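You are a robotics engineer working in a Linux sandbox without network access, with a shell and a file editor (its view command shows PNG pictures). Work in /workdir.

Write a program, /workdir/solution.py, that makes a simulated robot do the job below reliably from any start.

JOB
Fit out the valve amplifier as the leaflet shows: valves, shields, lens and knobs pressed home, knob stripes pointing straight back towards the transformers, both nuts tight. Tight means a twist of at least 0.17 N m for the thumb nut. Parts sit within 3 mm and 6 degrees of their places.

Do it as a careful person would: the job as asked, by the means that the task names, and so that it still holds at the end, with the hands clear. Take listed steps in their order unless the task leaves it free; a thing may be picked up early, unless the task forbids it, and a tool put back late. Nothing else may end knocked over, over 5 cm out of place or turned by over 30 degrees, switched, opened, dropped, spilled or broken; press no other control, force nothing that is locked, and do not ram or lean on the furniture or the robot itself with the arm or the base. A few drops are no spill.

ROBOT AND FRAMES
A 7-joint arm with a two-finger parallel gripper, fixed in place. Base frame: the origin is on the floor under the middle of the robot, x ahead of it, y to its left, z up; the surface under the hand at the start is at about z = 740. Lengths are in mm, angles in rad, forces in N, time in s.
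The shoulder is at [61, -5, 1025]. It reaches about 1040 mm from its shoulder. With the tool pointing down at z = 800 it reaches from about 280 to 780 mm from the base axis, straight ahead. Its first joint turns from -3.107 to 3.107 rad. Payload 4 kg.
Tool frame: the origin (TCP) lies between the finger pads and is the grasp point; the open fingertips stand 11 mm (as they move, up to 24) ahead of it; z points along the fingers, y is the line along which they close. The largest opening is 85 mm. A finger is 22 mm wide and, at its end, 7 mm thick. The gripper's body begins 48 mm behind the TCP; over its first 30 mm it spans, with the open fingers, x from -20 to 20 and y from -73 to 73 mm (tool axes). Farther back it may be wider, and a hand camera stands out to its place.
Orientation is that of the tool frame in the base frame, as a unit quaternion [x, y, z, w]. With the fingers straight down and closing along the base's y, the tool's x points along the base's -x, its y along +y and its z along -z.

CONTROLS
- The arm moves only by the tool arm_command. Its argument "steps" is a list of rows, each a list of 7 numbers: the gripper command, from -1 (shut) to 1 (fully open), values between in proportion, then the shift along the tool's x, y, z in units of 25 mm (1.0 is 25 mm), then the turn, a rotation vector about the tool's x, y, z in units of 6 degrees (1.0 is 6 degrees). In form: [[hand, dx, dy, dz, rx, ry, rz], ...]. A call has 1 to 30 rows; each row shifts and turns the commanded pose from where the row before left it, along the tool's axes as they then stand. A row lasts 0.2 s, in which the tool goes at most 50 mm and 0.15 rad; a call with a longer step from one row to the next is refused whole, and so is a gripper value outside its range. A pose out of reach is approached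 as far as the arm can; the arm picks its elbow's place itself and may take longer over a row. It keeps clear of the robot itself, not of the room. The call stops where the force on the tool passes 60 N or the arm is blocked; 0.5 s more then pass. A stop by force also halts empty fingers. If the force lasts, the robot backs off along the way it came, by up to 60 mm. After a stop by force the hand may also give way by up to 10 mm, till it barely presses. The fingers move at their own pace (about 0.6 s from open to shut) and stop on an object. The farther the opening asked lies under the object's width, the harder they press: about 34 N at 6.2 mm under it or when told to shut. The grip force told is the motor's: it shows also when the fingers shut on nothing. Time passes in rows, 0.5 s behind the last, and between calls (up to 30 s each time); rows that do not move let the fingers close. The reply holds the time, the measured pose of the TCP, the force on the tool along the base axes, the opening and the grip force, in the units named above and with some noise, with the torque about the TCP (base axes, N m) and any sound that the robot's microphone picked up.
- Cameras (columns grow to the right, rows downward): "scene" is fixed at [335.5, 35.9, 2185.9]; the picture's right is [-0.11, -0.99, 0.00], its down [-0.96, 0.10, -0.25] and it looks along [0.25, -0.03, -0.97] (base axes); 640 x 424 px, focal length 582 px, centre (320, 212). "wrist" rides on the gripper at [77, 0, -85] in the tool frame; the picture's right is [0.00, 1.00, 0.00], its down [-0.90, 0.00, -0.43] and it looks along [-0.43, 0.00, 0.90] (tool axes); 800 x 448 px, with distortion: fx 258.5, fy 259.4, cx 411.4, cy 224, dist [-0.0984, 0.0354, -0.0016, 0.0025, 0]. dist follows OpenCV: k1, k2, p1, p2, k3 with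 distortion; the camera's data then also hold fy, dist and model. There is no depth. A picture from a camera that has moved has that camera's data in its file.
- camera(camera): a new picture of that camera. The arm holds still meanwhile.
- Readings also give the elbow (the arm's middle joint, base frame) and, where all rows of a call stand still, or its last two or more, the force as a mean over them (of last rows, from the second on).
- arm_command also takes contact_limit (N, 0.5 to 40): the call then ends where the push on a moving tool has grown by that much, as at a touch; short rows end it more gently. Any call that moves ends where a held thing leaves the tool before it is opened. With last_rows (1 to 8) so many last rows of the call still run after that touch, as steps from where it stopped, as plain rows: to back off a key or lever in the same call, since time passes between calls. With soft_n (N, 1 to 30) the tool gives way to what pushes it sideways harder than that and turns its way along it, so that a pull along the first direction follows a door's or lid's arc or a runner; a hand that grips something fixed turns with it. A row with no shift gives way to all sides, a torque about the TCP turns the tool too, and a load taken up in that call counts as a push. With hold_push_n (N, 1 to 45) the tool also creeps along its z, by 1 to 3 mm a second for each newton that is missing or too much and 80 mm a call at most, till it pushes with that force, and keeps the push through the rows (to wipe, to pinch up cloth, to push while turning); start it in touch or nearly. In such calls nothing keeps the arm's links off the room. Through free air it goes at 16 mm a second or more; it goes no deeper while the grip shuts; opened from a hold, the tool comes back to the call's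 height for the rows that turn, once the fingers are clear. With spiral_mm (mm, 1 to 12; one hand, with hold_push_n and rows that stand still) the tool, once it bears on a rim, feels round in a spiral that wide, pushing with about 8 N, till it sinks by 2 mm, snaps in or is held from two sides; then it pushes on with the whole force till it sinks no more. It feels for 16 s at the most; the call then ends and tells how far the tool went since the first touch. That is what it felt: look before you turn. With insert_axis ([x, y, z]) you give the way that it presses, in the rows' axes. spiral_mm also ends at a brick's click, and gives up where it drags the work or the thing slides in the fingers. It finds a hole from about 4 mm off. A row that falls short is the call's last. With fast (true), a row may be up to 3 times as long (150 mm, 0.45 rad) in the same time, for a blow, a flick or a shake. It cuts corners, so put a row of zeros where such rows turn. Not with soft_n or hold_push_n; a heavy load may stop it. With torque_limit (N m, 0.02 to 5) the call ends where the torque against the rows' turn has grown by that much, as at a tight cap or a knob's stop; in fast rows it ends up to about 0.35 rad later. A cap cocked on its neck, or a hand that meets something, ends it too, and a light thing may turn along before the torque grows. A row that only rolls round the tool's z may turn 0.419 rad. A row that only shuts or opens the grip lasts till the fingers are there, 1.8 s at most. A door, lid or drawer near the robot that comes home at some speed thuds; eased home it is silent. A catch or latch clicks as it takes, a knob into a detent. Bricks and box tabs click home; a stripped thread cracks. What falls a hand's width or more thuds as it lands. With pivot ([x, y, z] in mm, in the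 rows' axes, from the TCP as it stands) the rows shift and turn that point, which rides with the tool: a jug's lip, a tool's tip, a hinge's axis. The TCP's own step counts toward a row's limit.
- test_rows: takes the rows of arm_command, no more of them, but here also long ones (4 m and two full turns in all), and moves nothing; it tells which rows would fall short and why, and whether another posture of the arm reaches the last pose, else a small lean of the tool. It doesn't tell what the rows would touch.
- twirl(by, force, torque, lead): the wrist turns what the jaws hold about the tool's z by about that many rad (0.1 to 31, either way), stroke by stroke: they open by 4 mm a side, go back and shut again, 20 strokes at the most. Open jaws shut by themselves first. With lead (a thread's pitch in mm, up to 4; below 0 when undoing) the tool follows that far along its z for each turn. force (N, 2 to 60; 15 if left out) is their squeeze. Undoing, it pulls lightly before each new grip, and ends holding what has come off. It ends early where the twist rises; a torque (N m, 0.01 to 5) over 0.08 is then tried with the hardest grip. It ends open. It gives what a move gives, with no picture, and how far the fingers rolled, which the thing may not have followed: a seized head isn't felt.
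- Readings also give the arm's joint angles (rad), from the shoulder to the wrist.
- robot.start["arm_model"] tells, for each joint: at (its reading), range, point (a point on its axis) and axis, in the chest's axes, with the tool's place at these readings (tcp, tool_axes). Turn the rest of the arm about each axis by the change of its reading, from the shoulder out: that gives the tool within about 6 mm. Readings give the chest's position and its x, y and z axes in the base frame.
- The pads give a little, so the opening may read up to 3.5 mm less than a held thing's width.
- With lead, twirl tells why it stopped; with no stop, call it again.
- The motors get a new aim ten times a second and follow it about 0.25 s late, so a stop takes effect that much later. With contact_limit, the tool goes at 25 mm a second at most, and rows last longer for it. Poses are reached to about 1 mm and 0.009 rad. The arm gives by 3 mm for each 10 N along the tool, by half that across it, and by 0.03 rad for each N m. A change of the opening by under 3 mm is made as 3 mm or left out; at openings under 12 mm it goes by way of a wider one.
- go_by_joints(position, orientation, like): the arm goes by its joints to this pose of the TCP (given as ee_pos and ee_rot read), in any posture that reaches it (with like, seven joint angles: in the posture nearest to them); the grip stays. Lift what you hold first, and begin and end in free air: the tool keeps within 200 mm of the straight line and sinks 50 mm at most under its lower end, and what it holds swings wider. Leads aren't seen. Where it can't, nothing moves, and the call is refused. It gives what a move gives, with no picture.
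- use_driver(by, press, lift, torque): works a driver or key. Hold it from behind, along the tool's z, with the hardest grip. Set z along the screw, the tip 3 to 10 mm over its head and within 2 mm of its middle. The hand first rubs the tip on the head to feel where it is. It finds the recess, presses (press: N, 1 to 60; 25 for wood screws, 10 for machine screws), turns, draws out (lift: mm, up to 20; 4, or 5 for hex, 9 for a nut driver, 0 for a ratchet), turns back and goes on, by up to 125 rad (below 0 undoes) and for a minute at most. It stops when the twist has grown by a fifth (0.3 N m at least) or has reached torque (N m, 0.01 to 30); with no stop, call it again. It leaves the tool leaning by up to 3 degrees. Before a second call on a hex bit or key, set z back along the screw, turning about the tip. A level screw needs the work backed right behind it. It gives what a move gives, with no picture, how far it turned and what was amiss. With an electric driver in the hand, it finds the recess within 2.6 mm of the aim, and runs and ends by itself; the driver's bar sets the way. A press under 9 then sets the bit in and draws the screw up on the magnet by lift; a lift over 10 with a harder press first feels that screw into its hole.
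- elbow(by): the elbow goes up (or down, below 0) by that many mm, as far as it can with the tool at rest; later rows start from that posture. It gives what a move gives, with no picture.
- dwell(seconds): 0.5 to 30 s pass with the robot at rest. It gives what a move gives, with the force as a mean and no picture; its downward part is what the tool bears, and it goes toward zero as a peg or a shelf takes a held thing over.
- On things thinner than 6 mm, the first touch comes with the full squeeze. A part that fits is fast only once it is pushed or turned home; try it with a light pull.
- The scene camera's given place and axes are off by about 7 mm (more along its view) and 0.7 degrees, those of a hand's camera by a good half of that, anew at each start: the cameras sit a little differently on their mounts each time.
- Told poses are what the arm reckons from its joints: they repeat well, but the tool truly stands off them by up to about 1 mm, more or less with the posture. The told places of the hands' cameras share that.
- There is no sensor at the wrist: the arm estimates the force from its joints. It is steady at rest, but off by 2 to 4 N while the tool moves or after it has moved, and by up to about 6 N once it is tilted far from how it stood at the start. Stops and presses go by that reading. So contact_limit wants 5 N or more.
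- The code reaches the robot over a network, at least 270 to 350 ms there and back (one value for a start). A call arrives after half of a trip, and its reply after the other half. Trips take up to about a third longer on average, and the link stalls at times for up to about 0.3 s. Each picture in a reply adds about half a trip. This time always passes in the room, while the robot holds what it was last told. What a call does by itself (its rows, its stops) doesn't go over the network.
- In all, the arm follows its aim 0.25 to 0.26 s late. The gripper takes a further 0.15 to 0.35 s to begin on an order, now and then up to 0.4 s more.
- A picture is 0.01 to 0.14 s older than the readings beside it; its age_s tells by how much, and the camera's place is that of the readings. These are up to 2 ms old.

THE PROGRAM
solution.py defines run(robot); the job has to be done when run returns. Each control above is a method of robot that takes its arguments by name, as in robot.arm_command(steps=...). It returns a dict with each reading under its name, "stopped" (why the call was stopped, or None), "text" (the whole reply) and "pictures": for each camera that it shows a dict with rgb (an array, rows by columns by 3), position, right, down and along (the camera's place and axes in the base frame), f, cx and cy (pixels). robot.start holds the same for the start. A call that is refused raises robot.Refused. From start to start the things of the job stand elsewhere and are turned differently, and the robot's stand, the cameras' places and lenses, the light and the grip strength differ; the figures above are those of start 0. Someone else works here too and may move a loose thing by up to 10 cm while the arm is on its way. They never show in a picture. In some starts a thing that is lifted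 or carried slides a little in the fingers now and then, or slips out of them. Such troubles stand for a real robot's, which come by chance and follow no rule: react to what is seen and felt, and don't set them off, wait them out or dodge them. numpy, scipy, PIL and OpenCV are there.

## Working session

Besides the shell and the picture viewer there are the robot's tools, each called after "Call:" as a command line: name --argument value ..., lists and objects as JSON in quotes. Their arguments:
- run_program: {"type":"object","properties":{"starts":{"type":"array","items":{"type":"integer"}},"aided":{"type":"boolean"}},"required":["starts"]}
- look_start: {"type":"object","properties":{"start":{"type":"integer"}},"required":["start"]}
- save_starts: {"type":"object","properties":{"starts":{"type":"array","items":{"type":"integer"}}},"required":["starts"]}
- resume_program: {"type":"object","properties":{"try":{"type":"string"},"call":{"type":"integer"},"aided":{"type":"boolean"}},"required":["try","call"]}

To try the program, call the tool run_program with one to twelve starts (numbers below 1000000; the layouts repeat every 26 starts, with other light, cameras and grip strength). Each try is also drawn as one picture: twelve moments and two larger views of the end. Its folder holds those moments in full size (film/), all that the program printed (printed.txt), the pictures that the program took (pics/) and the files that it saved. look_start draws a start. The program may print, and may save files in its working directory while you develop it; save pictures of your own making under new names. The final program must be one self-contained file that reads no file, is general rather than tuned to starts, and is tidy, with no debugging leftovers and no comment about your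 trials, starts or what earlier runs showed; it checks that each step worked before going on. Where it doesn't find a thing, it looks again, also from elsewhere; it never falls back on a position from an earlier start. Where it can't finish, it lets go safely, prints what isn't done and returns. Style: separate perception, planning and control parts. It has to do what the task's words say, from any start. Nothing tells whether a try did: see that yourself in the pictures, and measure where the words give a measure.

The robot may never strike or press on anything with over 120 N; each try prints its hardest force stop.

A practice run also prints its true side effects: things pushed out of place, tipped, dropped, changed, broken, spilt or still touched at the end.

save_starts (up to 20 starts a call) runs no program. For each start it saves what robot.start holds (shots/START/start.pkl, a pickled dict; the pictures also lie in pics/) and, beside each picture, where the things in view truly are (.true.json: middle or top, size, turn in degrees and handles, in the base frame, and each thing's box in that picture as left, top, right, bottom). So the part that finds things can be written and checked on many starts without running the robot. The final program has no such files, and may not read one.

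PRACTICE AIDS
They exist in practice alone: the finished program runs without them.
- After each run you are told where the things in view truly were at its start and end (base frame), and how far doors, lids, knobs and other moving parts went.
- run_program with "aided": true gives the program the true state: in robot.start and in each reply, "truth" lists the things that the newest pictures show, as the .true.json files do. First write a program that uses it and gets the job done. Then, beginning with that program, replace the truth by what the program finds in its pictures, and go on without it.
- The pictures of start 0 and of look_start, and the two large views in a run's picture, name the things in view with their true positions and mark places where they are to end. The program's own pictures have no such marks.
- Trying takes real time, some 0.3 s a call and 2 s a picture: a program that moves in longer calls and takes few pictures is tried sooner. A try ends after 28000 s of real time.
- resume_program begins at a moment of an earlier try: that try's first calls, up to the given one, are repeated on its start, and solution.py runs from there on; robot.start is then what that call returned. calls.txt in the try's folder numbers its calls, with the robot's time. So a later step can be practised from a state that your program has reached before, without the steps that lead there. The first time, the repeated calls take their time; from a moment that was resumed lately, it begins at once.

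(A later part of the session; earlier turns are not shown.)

```bash
cd /workdir && cat src/a2_things.py src/a3_parts.py src/c2_plan.py
```

```text
# ---- The hand, in the tool frame ----

FULL_OPENING = 85.0
PAD_WIDTH, PAD_LENGTH = 22.0, 37.5
CAMERA_ON_HAND = Pose(axes_from([-0.43, 0, 0.9027], Y), [77, 0, -85])


def fingertip(opening):
    """How far the fingertips stand ahead of the TCP; they swing forward as they shut."""
    return 24 - 57.15 * (0.995 - math.sqrt(1 - ((opening / 2 - 5.6) / 57.15) ** 2))


def finger_pieces(opening):
    """One finger as lofts between rectangles (z, x from, x to, y from, y to); the pad comes first."""
    y, z = opening / 2, fingertip(opening)
    crank = -62 - 0.27 * opening
    return [((z, -11, 11, y, y + 7), (z - PAD_LENGTH, -11, 11, y, y + 7)),
            ((z - 6, -7.5, 7.5, y + 7, y + 13), (z - 38, -7.5, 7.5, y + 7, y + 13)),
            ((z - 36, -14, 14, y, y + 14), (z - 46, -19, 19, y, y + 30)),
            ((z - 46, -14, 14, y + 17, y + 31), (crank + 3, -14, 14, 52, 68)),
            ((z - 46, -19, 19, y, y + 14), (-77, -19, 19, 6, 20))]


HAND_PIECES = [((-48, -20, 20, -22, 22), (-75, -30, 30, -42, 42)),
               ((-66, -14, 14, -68, 68), (-93, -14, 14, -68, 68)),
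               ((-75, -30, 30, -42, 42), (-100, -38, 38, -42, 42))]
WRIST_PIECES = [((-100, -38, 38, -36, 36), (-310, -45, 45, -43, 43)),
                ((-83, -55, -35, -17, 17), (-118, -55, -35, -17, 17)),
                ((-82, 66, 90, -14, 14), (-110, 66, 99, -14, 14)),
                ((-105, 45, 85, -14, 14), (-128, 37, 70, -14, 14)),
                ((-143, 37, 78, -46, 46), (-167, 37, 78, -46, 46))]


def loft_points(piece, spacing=1000.0):
    """Points on the surface of a loft; with a wide spacing, just its corners."""
    front, back = np.array(piece, float)
    sizes = abs(front[0] - back[0]), max(front[2] - front[1], back[2] - back[1]), front[4] - front[3]
    grid = np.array(list(itertools.product(*(np.linspace(0, 1, math.ceil(s / spacing) + 1) for s in sizes))))
    t, u, v = grid[np.any((grid == 0) | (grid == 1), axis=1)].T
    z, x0, x1, y0, y1 = (front + np.outer(t, back - front)).T
    return np.column_stack([x0 + u * (x1 - x0), y0 + v * (y1 - y0), z])


def both_sides(points):
    return np.vstack([points, points * [1, -1, 1]])


# ---- The amplifier: origin in the middle of its deck, x to the right, y to the back ----

TABLE_Z = 740.0
DECK_HEIGHT = 52.0
DECK_Z = TABLE_Z + DECK_HEIGHT
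RINGS = [(-62, 12), (0, 12), (62, 12)]
COLLARS = [(-75, -42), (-15, -42), (45, -42)]
DIALS = [(-108, -85), (-46, -85), (16, -85), (78, -85)]
POSTS = [(-112, 12), (112, 12)]
LAMP = (124, -85)
TRANSFORMERS = [(-70, 77), (30, 77)]
DECK_BLOCKS = [(TRANSFORMERS, 41, 26, 67), ([(113, 76)], 16, 16, 61), (POSTS, 6, 6, 94), (POSTS, 3, 3, 110),
               (COLLARS, 12, 12, 12), (DIALS + [LAMP], 4, 4, 13)]      # places, half sizes and height


# ---- The valve rack: origin in the middle of its top ----

RACK_SIZE = (200.0, 110.0, 18.0)
RACK_HOLES = [(x, 30, 10.5) for x in (-77.5, -15.5, 46.5)] + [(x, -30, 7) for x in (-46.5, 15.5, 77.5)]


# ---- The riser: origin over the front of its legs, in the middle of its top, y to the back ----

RISER_Z = 850.0
RISER_HALF_WIDTH, RISER_OVERHANG = 226.0, 6.0
RISER_OPENING = (204.0, 17.0)       # the half width between its legs, and how far under its top that begins
LEAFLET_SIZE = (420.0, 148.0, 262.0)        # it leans back on the riser
BENCH_HALF_WIDTH, BENCH_DEPTH = 680.0, 545.0        # the stretch of table before the riser
WALL_DEPTH = 200.0


# ---- The parts: each has its origin in its middle and its z axis towards its top ----


@dataclass(frozen=True, eq=False)
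class Kind:
    name: str
    places: list            # where on the deck the parts of this kind belong
    seat: float             # height of a fitted part's middle over the deck
    profile: list           # (height, radius, colour up to the next entry), from the bottom up
    width: float            # between the pads
    hold: tuple             # the stretch of the body that the pads may touch
    anchors: tuple          # points of that stretch to aim the fingers at
    sunk: float             # when it is fitted, there is no room for fingers below this height
    lying: tuple = None     # if it rests on its side: height of its middle and rise of its axis
    rise: float = 22.0      # how far over its seat it is well clear of all that stands there
    rim: float = 12.0       # how far over its seat it stands if it just misses
    play: float = 1.8       # the spacing of tries that are sure to hit its hole or stud
    tries: int = 12
    rubs: bool = False      # whether it may be rubbed round on a rim without harm
    yaws: tuple = tuple(np.radians(np.arange(0, 360, 15)))      # how it may be turned when fitted

    @property
    def foot(self):
        return self.profile[0][0]

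    @property
    def top(self):
        return self.profile[-1][0]

    @property
    def radius(self):
        return max(r for _, r, _ in self.profile)

    @property
    def core(self):
        """Half the length of the line that the part surrounds by about its radius."""
        return max((GUARD_HALF_LENGTH if self is GUARD else self.top) - self.radius, 0)

    @property
    def long(self):
        return self.hold[1] - self.hold[0] > 20 or bool(self.lying)


OUTPUT = Kind("output valve", RINGS[:2], 37,
              [(-47.5, 0, "pins"), (-47.5, 9, "pins"), (-37, 9, "black"), (-37, 16, "black"), (-15.5, 16, "black"),
               (-15.5, 15, "glass"), (36, 15, "dome"), (42, 12, "dome"), (46, 7, "dome"), (47.5, 0, None)],
              31.0, hold=(-14, 36), anchors=(-4, 4, 12, 20, 28), sunk=-30, lying=(15.4, -0.02), play=2.7, tries=7)
RECTIFIER = Kind("rectifier valve", RINGS[2:], 39,
                 [(-49.5, 0, "pins"), (-49.5, 9, "pins"), (-38.5, 9, "orange"), (-38.5, 15, "orange"),
                  (-15, 15, "glass"), (-6, 15.5, "glass"), (12, 19, "glass"), (33, 14, "glass"), (39, 14, "dome"),
                  (46, 9.5, "dome"), (49.5, 0, None)],
                 38.5, hold=(5, 19), anchors=(8, 12, 16), sunk=-30, lying=(18.0, 0.087), play=2.7, tries=7)
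SMALL = Kind("small valve", COLLARS, 21,
             [(-27.5, 0, "pins"), (-27.5, 6.5, "pins"), (-20.5, 6.5, "pins"), (-20.5, 10, "glass"), (20, 10, "dome"),
              (24, 7.5, "dome"), (26.5, 4, "dome"), (27.5, 0, None)],
             20.5, hold=(-20, 20), anchors=(-8, 0, 4, 8, 12), sunk=-7, lying=(10.0, 0.0), rubs=True)
SHIELD = Kind("valve shield", COLLARS, 27, [(-27, 0, "hollow"), (-27, 14, "steel"), (27, 14, "steel"), (27, 0, None)],
              28.5, hold=(-27, 27), anchors=(-20, -12, -4, 4, 12, 20), sunk=-13, lying=(14.0, 0.0), rise=59,
              play=1.2, tries=25)
GUARD = Kind("valve guard", [(0, 12)], 97, [(-3, 15, "black"), (3, 15, None)],
             30.0, hold=(-100, 100), anchors=(-88, -45, -31, -14, 0, 14, 31, 45, 88), sunk=-20, rise=26, rim=16,
             tries=25, yaws=(0, math.pi))
NUT = Kind("thumb nut", POSTS, 107, [(-7, 0, "brass"), (-7, 12.5, "brass"), (7, 12.5, "brass"), (7, 0, None)],
           24.7, hold=(-7, 7), anchors=(-4, 0, 4), sunk=-7, tries=25)
KNOB = Kind("knob", DIALS, 11, [(-8.5, 0, "sheen"), (-8.5, 11.3, "black"), (8.5, 11.3, "sheen"), (8.5, 0, None)],
            22.4, hold=(-8.5, 8.5), anchors=(-4, 0, 4), sunk=-9, rubs=True, yaws=(math.pi / 2,))
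LENS = Kind("lamp lens", [LAMP], 10,
            [(-8, 0, "bore"), (-8, 4.5, "red"), (-8, 8.5, "red"), (2, 8.5, "red"), (6, 6, "red"), (8, 0, None)],
            16.5, hold=(-8, 3), anchors=(-5, -2, 1), sunk=-8, rubs=True)
LEAFLET_ORDER = [OUTPUT, RECTIFIER, SMALL, SHIELD, GUARD, NUT, KNOB, LENS]
GUARD_HALF_LENGTH, GUARD_REST_HEIGHT = 127.0, 14.0
GUARD_REST_BLOCKS = [(-70, 0, 8, 26, 14), (70, 0, 8, 26, 14), (0, 0, 70, 8, 5)]     # place, half sizes and height


UPRIGHT, ON_SIDE, ON_HEAD = range(3)        # by how many quarter turns a part that should stand has tipped over


def resting_pose(kind, x, y, yaw, tipped=UPRIGHT):
    """A part's pose at rest on the table. The yaw is that of its top if it lies, else that of its x axis."""
    height, rise = kind.lying or ((-kind.foot, kind.radius, kind.top)[tipped], (1 - tipped) * math.pi / 2)
    return Pose(turn(Z, yaw) @ turn(Y, math.pi / 2 - rise), [x, y, TABLE_Z + height])


@dataclass(eq=False)
class Part:
    kind: Kind
    pose: Pose
    score: float = 0.0
    note: tuple = None

    @property
    def spine(self):
        return self.pose.R[:, 0] if self.kind is GUARD else self.pose.axis

    @property
    def tipped(self):
        return UPRIGHT if self.kind.long else round(angle_between(self.pose.axis, Z) / (math.pi / 2))

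    @property
    def lies(self):
        return bool(self.kind.lying) or self.tipped == ON_SIDE

    @property
    def yaw(self):
        return bearing(self.pose.axis if self.lies else self.pose.R[:, 0])

    @property
    def on_deck(self):
        return self.pose.p[2] > DECK_Z

    @property
    def flat(self):
        """True if the part lies so low that only the very fingertips can take it."""
        return self.pose.p[2] < TABLE_Z + 4

    def points(self, spacing):
        return self.pose(surface(self.kind, spacing)[0])


@functools.cache
def surface(kind, spacing=1.5):
    """Points all over a part, with their outward normals, the areas they stand for and their colours."""
    if kind is GUARD:
        points = loft_points([(z, -GUARD_HALF_LENGTH, GUARD_HALF_LENGTH, -15, 15) for z in (-3, 3)], spacing)
        normals = unit(np.trunc(points / [GUARD_HALF_LENGTH, 15, 3]))
        return points, normals, np.full(len(points), spacing ** 2), np.full(len(points), "black")
    rows, colours = [], []
    for (s0, r0, colour), (s1, r1, _) in itertools.pairwise(kind.profile):
        length = math.hypot(s1 - s0, r1 - r0)
        rings = math.ceil(length / spacing)
        for t in (np.arange(rings) + 0.5) / rings:
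            s, r = s0 + t * (s1 - s0), r0 + t * (r1 - r0)
            count = math.ceil(math.tau * r / spacing)
            for a in (np.arange(count) + len(rows) * 0.38) * math.tau / count:
                rows.append([*(r * heading(a) + s * Z), *((s1 - s0) * heading(a) + (r0 - r1) * Z) / length,
                             math.tau * r / count * length / rings])
            colours += [colour] * count
    rows = np.array(rows)
    return rows[:, :3], rows[:, 3:6], rows[:, 6], np.array(colours)



# ---- Room for the hand ----

TRAVEL_Z = 1000.0       # the TCP's height on the way between things
EASY_REACH = 712.0      # from the shoulder to the wrist, with some bend left in the elbow
LIFT = 30.0             # a hold is entered and left in a straight line over at least this far


@functools.cache
def hand_points(opening):
    """Points on the fingertips, and on the rest of the hand."""
    pieces = finger_pieces(opening)
    return (both_sides(np.vstack([loft_points(piece, 3.7) for piece in pieces[:2]])).astype(np.float32),
            np.vstack([both_sides(loft_points(piece, 10)) for piece in pieces[2:]]
                      + [loft_points(piece, 13) for piece in HAND_PIECES + WRIST_PIECES]).astype(np.float32))


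@functools.cache
def pad_corners(opening):
    return both_sides(loft_points(finger_pieces(opening)[0]))


def stays_over(room, poses, points, margin, gap):
    """For each pose, whether these points stay a gap over all that is within a margin."""
    R, p = np.array([pose.R for pose in poses], np.float32), np.array([pose.p for pose in poses], np.float32)
    points = points @ R.reshape(-1, 3, 3).transpose(0, 2, 1) + p.reshape(-1, 1, 3)
    return np.all(points[..., 2] >= room.at(points, margin) + gap, axis=1)


def hand_is_clear(room, poses, opening, roomy=False):
    tips, rest = hand_points(round(opening))
    clear = stays_over(room, poses, tips, 5 if roomy else 2, 1.4)
    clear[clear] = stays_over(room, list(itertools.compress(poses, clear)), rest, *((14, 9) if roomy else (8, 4)))
    return clear


def way_out(tool):
    """The steepest way up along which the pads slide off what they held."""
    return unit(Z - tool.R[2, 1] * tool.R[:, 1])


def between(a, b, share):
    rotation = Rotation.from_matrix(b.R @ a.R.T).as_rotvec()
    return a.turned(rotation * share, a.p).shifted((b.p - a.p) * share)


# ---- Ways to hold a part ----

PAD_SPOTS = [(0, 4.5), (0, 8), (0, 13), (0, 19), (-7, 4.5), (7, 4.5)]      # across a pad, and back from its tip


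@dataclass(eq=False)
class Hold:
    """Where the tool takes hold of a part or lets it go."""

    tool: Pose
    cost: float = 0.0
    opening: float = 0.0
    posture: np.ndarray = None
    way: list = None        # the poses that lead from it up to the travelling height

    def shifted(self, by):
        return replace(self, tool=self.tool.shifted(by), way=[pose.shifted(by) for pose in self.way])


def grip_frames(part):
    """Orientations of the tool whose fingers close across a part."""
    spine = part.spine
    level = unit(np.cross(Z, spine)) if abs(spine[2]) < 0.99 else part.pose.R[:, 1]
    steepest = 84 if part.kind is not GUARD else 14 if part.pose.p[2] > TABLE_Z + GUARD_REST_HEIGHT else 0
    for line in turn(spine, degrees_range(steepest, 7)) @ level:
        down = unit(line * line[2] - Z)
        for side, pitch in itertools.product((1, -1), degrees_range(67.5, 7.5) if abs(line[2]) < 0.6 else ()):
            ahead = math.cos(pitch) * down + math.sin(pitch) * np.cross(line, down)
            yield np.column_stack([np.cross(side * line, ahead), side * line, ahead])


def pressing_cost(part, R, p):
    """The added cost of tool poses for pressing a part home; inf where the fingers are in the way or far off centre."""
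    slant = angle_between(R[:, 2], -part.pose.axis)
    lowest = (p - part.pose.p) @ part.pose.axis + (pad_corners(part.kind.width) @ R.T @ part.pose.axis).min()
    off_centre = np.linalg.norm(p + 15 * R[:, 2] - part.pose.p, axis=1)
    return np.where((lowest > part.kind.sunk + 1.5) & (slant < 1.25) & (off_centre < 58), 1.2 * slant ** 2, math.inf)


def grip_options(part, frames, to_fit):
    """Holds that have a part well between the pads, whatever may stand in their way, the best first."""
    kind, spine, floor, holds = part.kind, part.spine, DECK_Z if part.on_deck else TABLE_Z, []
    middle, anchors = (part.pose(kind.top * Z), [0]) if part.flat else (part.pose.p, kind.anchors)
    stretch = np.arange(kind.hold[0], kind.hold[1] + 0.1)
    tip, body = fingertip(kind.width), part.points(8.0)
    pad = pad_corners(kind.width + 8) + Z * (tip - fingertip(kind.width + 8))
    spots = np.array([(x, 0, tip - depth) for x, depth in PAD_SPOTS])
    for R in frames:
        p = (middle + np.outer(anchors, spine)[:, None] - spots @ R.T).reshape(-1, 3)
        up = way_out(Pose(R, p))
        p += np.outer(np.maximum(floor + 2 - p[:, 2] - (pad @ R[2]).min(), 0) / up[2], up)
        x, _, z = np.moveaxis((middle + np.outer(stretch, spine) - p[:, None]) @ R, -1, 0)
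        inside = np.minimum(PAD_WIDTH / 2 - np.abs(x), PAD_LENGTH / 2 - np.abs(z - tip + PAD_LENGTH / 2))
        length, firm = np.count_nonzero(inside > 0, axis=1), inside.max(axis=1)
        lever = np.abs((inside > 0) @ stretch) / np.maximum(length, 1) / (0.8 * np.ptp(stretch) + 10)
        costs = (25 / np.maximum(length, 1) + 5 / np.maximum(firm, 0.1) + lever + 12 * R[2, 1] ** 2
                 + 0.5 * angle_between(R[:, 2], -Z) ** 2 + 0.8 * angle_between(R @ CAMERA_ON_HAND.axis, -Z) ** 2
                 + (pressing_cost(part, R, p) if to_fit else 0))
        x, _, z = np.moveaxis((body - p[:, None]) @ R, -1, 0)
        good = (length >= 7) & (firm >= 2.5) & (costs < math.inf) & ~np.any((np.abs(x) < 34) & (z < -42), axis=1)
        distinct = {tuple(np.round(p[i] / 3)): i for i in np.argsort(-costs) if good[i]}
        holds += [Hold(Pose(R, p[i]), costs[i]) for i in distinct.values()]
    return sorted(holds, key=lambda hold: hold.cost)


@dataclass
class Transfer:
    """A plan to take a part and to let it go elsewhere."""

    grip: Hold
    release: Hold
    load: Part              # the part in the tool frame

    @property
    def cost(self):
        return self.grip.cost + self.release.cost


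@dataclass
class Shove:
    """A plan to move a part over the table with the fingertips, from behind it or pressing on its top."""

    start: Hold
    end: Hold
    on_top: bool


def gaps_round(part, shifts, points):
    """For each shift of a part, how far these points lie from it, seen from above."""
    spine = part.spine[:2]
    offsets = points[:, :2] - (part.pose.p + shifts)[:, None, :2]
    along = np.clip(offsets @ spine, -part.kind.core, part.kind.core)
    return np.linalg.norm(offsets - along[..., None] * spine, axis=-1) - part.kind.radius


def lowest_spot(R, opening, side):
    """The lowest spot of one finger (side 1 or -1) or of both (side 0), from the TCP of a tool turned like this."""
    points = hand_points(round(opening))[0]
    points = points[points[:, 1] * side >= 0] @ R.T
    return points[points[:, 2] < points[:, 2].min() + 0.5].mean(axis=0)


def straddles(tool, opening, part):
    """True if the open fingers stand on either side of a part, and low enough to catch it."""
    x, y, _ = tool.inverse()(part.pose.p + np.outer(np.linspace(*part.kind.hold, 50), part.spine)).T
    return (np.any((np.abs(x) < 8) & (np.abs(y) < opening / 2))
            and all((tool.p + lowest_spot(tool.R, opening, side))[2] < part.pose.p[2] + 2 for side in (1, -1)))


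def shoving_frames(outward, step, roll_step):
    """Orientations of the tool for shoving, each with a cost for its lean; the steps are in degrees."""
    leans = [(0, 0, roll) for roll in range(0, 360, 15)]
    leans += [(yaw, lean, roll) for lean in (15, 30, 45, 60, 68, 77) for roll in range(0, 360, roll_step)
              for yaw in [*range(-45, 45, step), *range(45, 315, 15)]]
    for yaw, lean, roll in np.radians(leans):
        yield (turn(Z, outward + yaw) @ turn(Y, math.pi - lean) @ turn(Z, roll),
               lean ** 2 + 0.3 * abs(math.sin(2 * roll)) * lean)
```

```bash
cd /workdir && ls runs/042_start1000/pics | sed -n 60,90p | grep png; cat dev/mont.py; python - <<'E'
import cv2,numpy as np
d='runs/042_start1000/pics/'
import os
f=sorted(x for x in os.listdir(d) if x.endswith('png'))
i=f.index('123_wrist.png')
ims=[cv2.imread(d+x) for x in f[i:i+8]]
for im,x in zip(ims,f[i:i+8]): cv2.putText(im,x,(10,20),0,.6,(0,255,0),2)
cv2.imwrite('tmp/a.png',np.vstack([np.hstack(ims[k:k+2]) for k in range(0,8,2)]))
E
```

```text
187_wrist.png
189_wrist.png
193_wrist.png
196_wrist.png
199_wrist.png
201_wrist.png
203_wrist.png
205_wrist.png
207_wrist.png
210_wrist.png
212_wrist.png
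214_wrist.png
216_wrist.png
218_wrist.png
220_wrist.png
222_wrist.png
import sys, cv2, numpy as np
def mont(files,cols,out='tmp/a.png',scale=1,flip=False,crop=None):
    ims=[]
    for f in files:
        im=cv2.imread(f) if isinstance(f,str) else f
        if flip: im=im[::-1,::-1]
        if crop: im=im[crop[1]:crop[3],crop[0]:crop[2]]
        im=cv2.resize(np.ascontiguousarray(im),None,fx=scale,fy=scale,interpolation=cv2.INTER_CUBIC if scale>1 else cv2.INTER_AREA)
        if isinstance(f,str): cv2.putText(im,f.split('/')[-1][:-4],(3,14),0,.5,(0,255,255),1)
        ims.append(im)
    h=max(i.shape[0] for i in ims); w=max(i.shape[1] for i in ims)
    ims=[cv2.copyMakeBorder(i,0,h-i.shape[0],0,w-i.shape[1],0) for i in ims]
    while len(ims)%cols: ims.append(ims[0]*0)
    cv2.imwrite(out,np.vstack([np.hstack(ims[i:i+cols]) for i in range(0,len(ims),cols)]))
```

View /workdir/tmp/a.png

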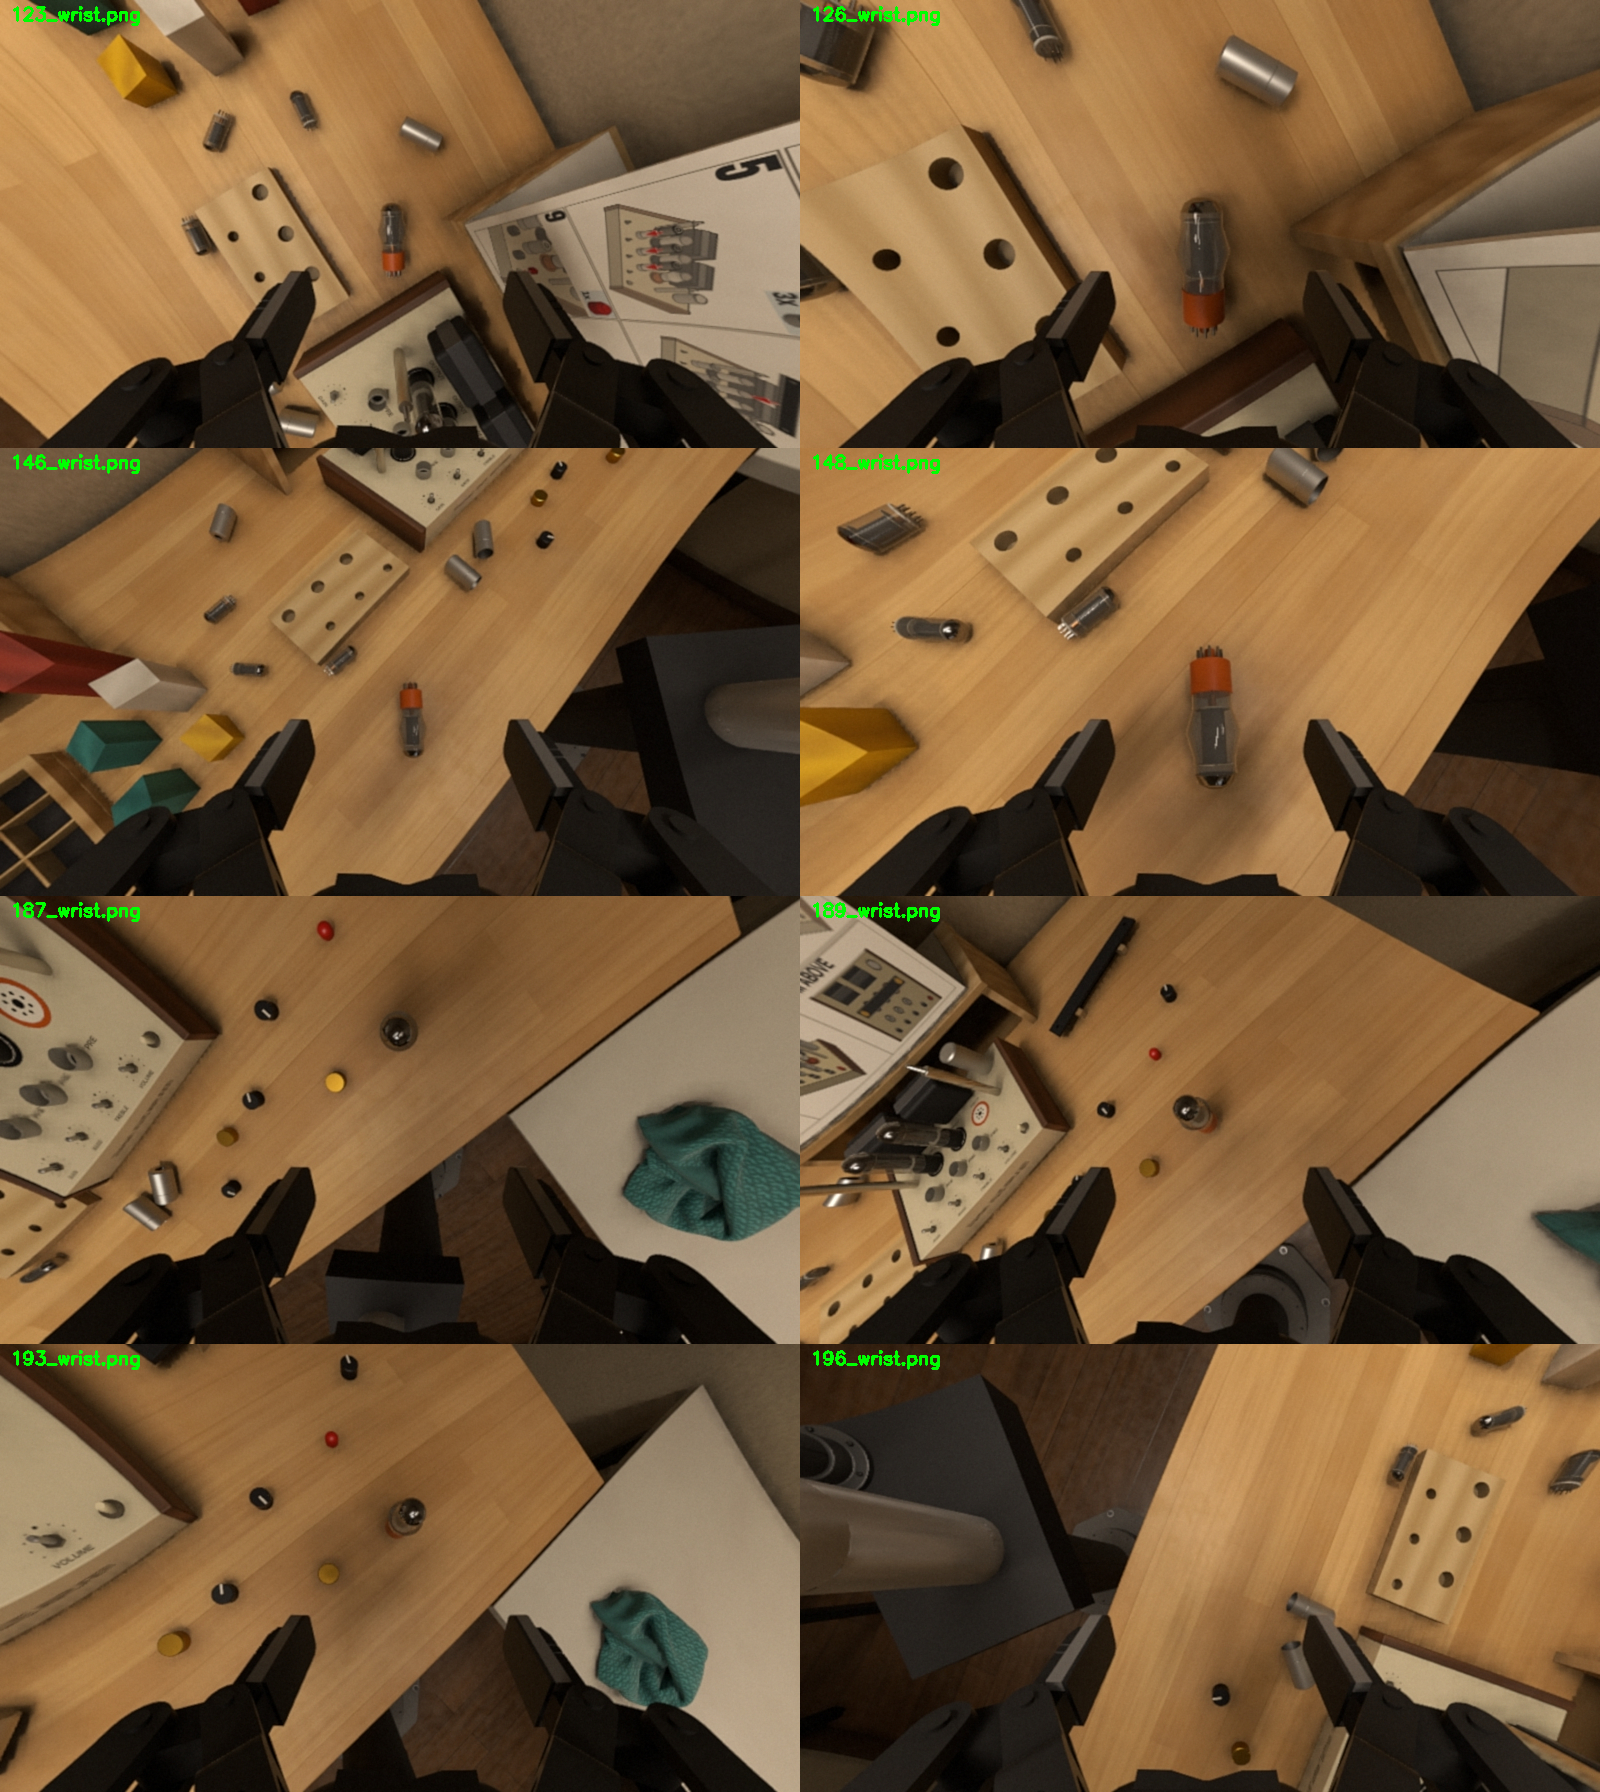

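View /workdir/runs/042_start1004/film.png

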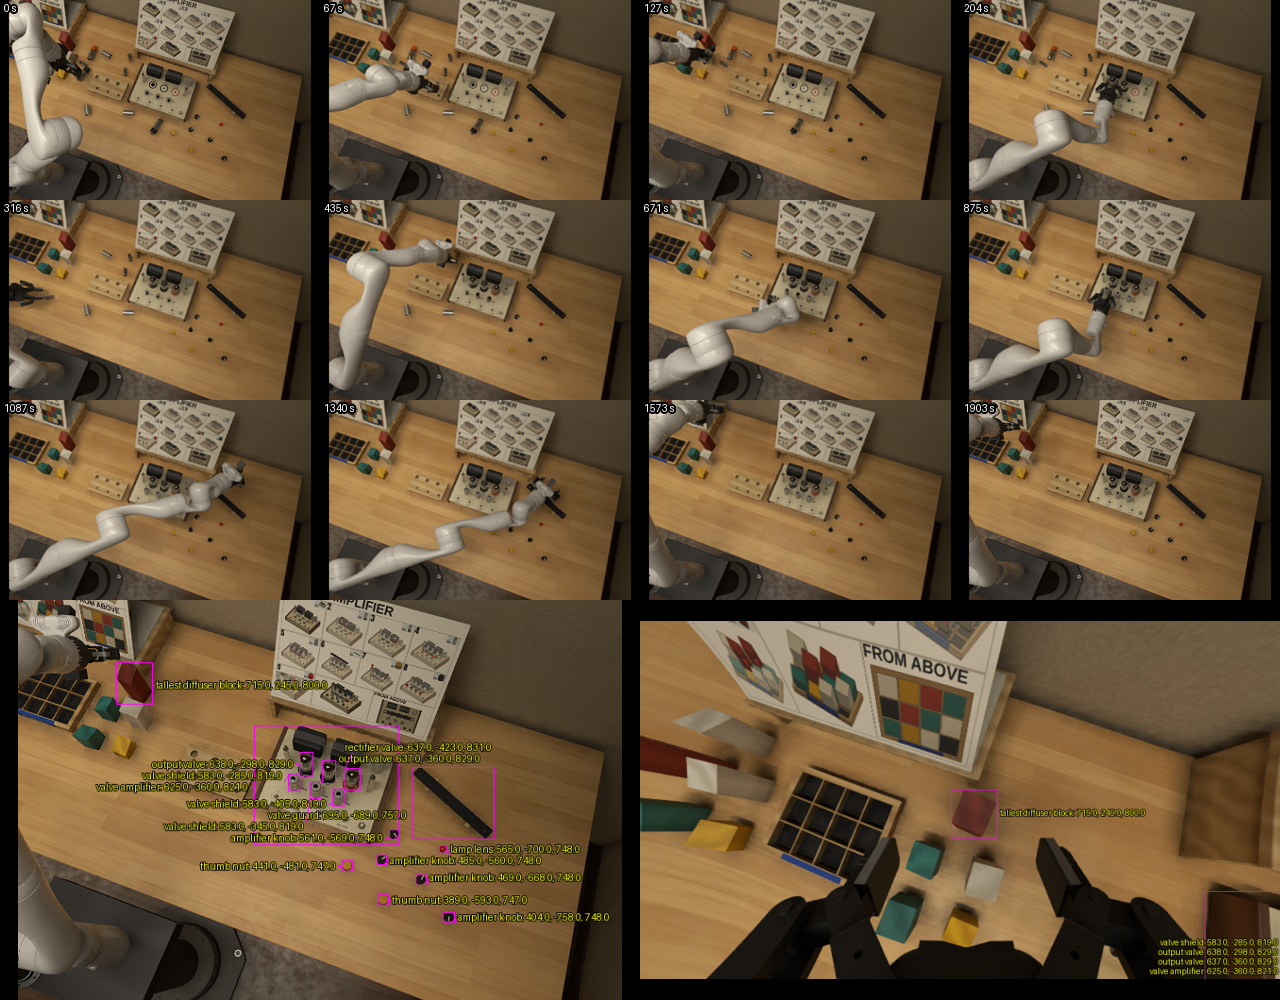

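```bash
cd /workdir && python - <<'E'
import re
L=[l.split() for l in open('runs/042_start1004/calls.txt')]
s=''.join({'go_by_joints':'G','camera':'c','arm_command':'.','twirl':'T'}[l[3]] for l in L)
for i in range(0,len(s),100): print(i+1,L[i][1],s[i:i+100])
E
ls runs | grep -E "start(16|42|68|94)$"; grep -n "guard" -A12 runs/036_start16/say.txt | head -80
```

```text
1 4.4 GGcGcGcGGcGcGcGcGcGcGcGcGcGcGcGcGcGcGcGcGc.c......GGGG................GGc.c.......GG................
101 218.4 GGc..c......GG.................Gc.c.......G......GGc.c.......GG..............Gc.c......G............
201 412.4 ..Gc..c.......G......GcGcGGcGc.c.......GG...............GGc.c.......GG..............................
301 598.1 ...............................................Gc.c......G.GcGcGcGcGcGcGcGcGcGcGcGcGcGcGc.c.......G.
401 782.9 ......................GGc.c.......GG............................GGGc..c...GcGcGGcGGc..c...GcGcGGcGGc
501 994.9 .c..GcGcGGcGGc..c...GcGcGGcGGc..c...GcGcGGcGGc..c...GcGcGGcGGcGcGcGcGcGcGcGcGcGcGcGcGcGcGGGc.c..GcGc
601 1265.9 GGcGGc..c...GcGcGGcGGc.c..GcGcGGcGGc..c...GcGcGGcGGc..c...GcGcGGcGGc.c..GcGcGGcGGcGcGcGcGcGcGcGcGcGc
701 1552.9 GcGcGcGcGGGc.c..GcGcGGcGGc..c...GcGcGGcGGc.c..GcGcGGcGGc..c...GcGcGGcGGc..c...GcGcGGcGGc.c..GcGcGGcG
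801 1849.8 GcGcGcGcGcGcGcGcGcGcGcGcGcGc.
016_start16
033_start16
034_start16
034_start42
034_start68
034_start94
035_start16
035_start42
035_start68
035_start94
036_start16
143:567 valve guard (0, 12) shove [ 695. -687.] 0
144-574   seen 0.60 moved 1.6 0
145-579   shoved [0.3 0.  1.8]
146:589 valve guard (0, 12) fetch [ 667. -679.] 5.4
147-593   seen 0.84 moved 0.8 0
148-598   gap 0.4 off [-0.3 -0.1  0.1]
149-603   laid [ 0.5 -0.5 -1.8]
150:614 valve guard (0, 12) fit [ 394. -251.] 3.2
151-618   seen 0.92 moved 1.0 0
152-624   gap -0.1 off [-0.4 -0.2 -0.4]
153-631   touch [-0.5  0.6 -1.3]
154-633    push 10 0.1
155-634   press [-0.   0.2 -1.4] False
156-637 thumb nut (112, 12) fit [ 442. -480.] 3.4
157-642   seen 0.90 moved 0.3 0
158-646   gap 0.1 off [ 0.3 -0.2 -0.2]
159-653   touch [ 0.  -0.1  4.9]
160-656    push 8 -0.1
161-657   press [ 0.  -0.1  5. ] False
162-665   twirl [ 0.3 -0.1  1.9] 0 [':', '6.004', 'strokes:', '4']
```

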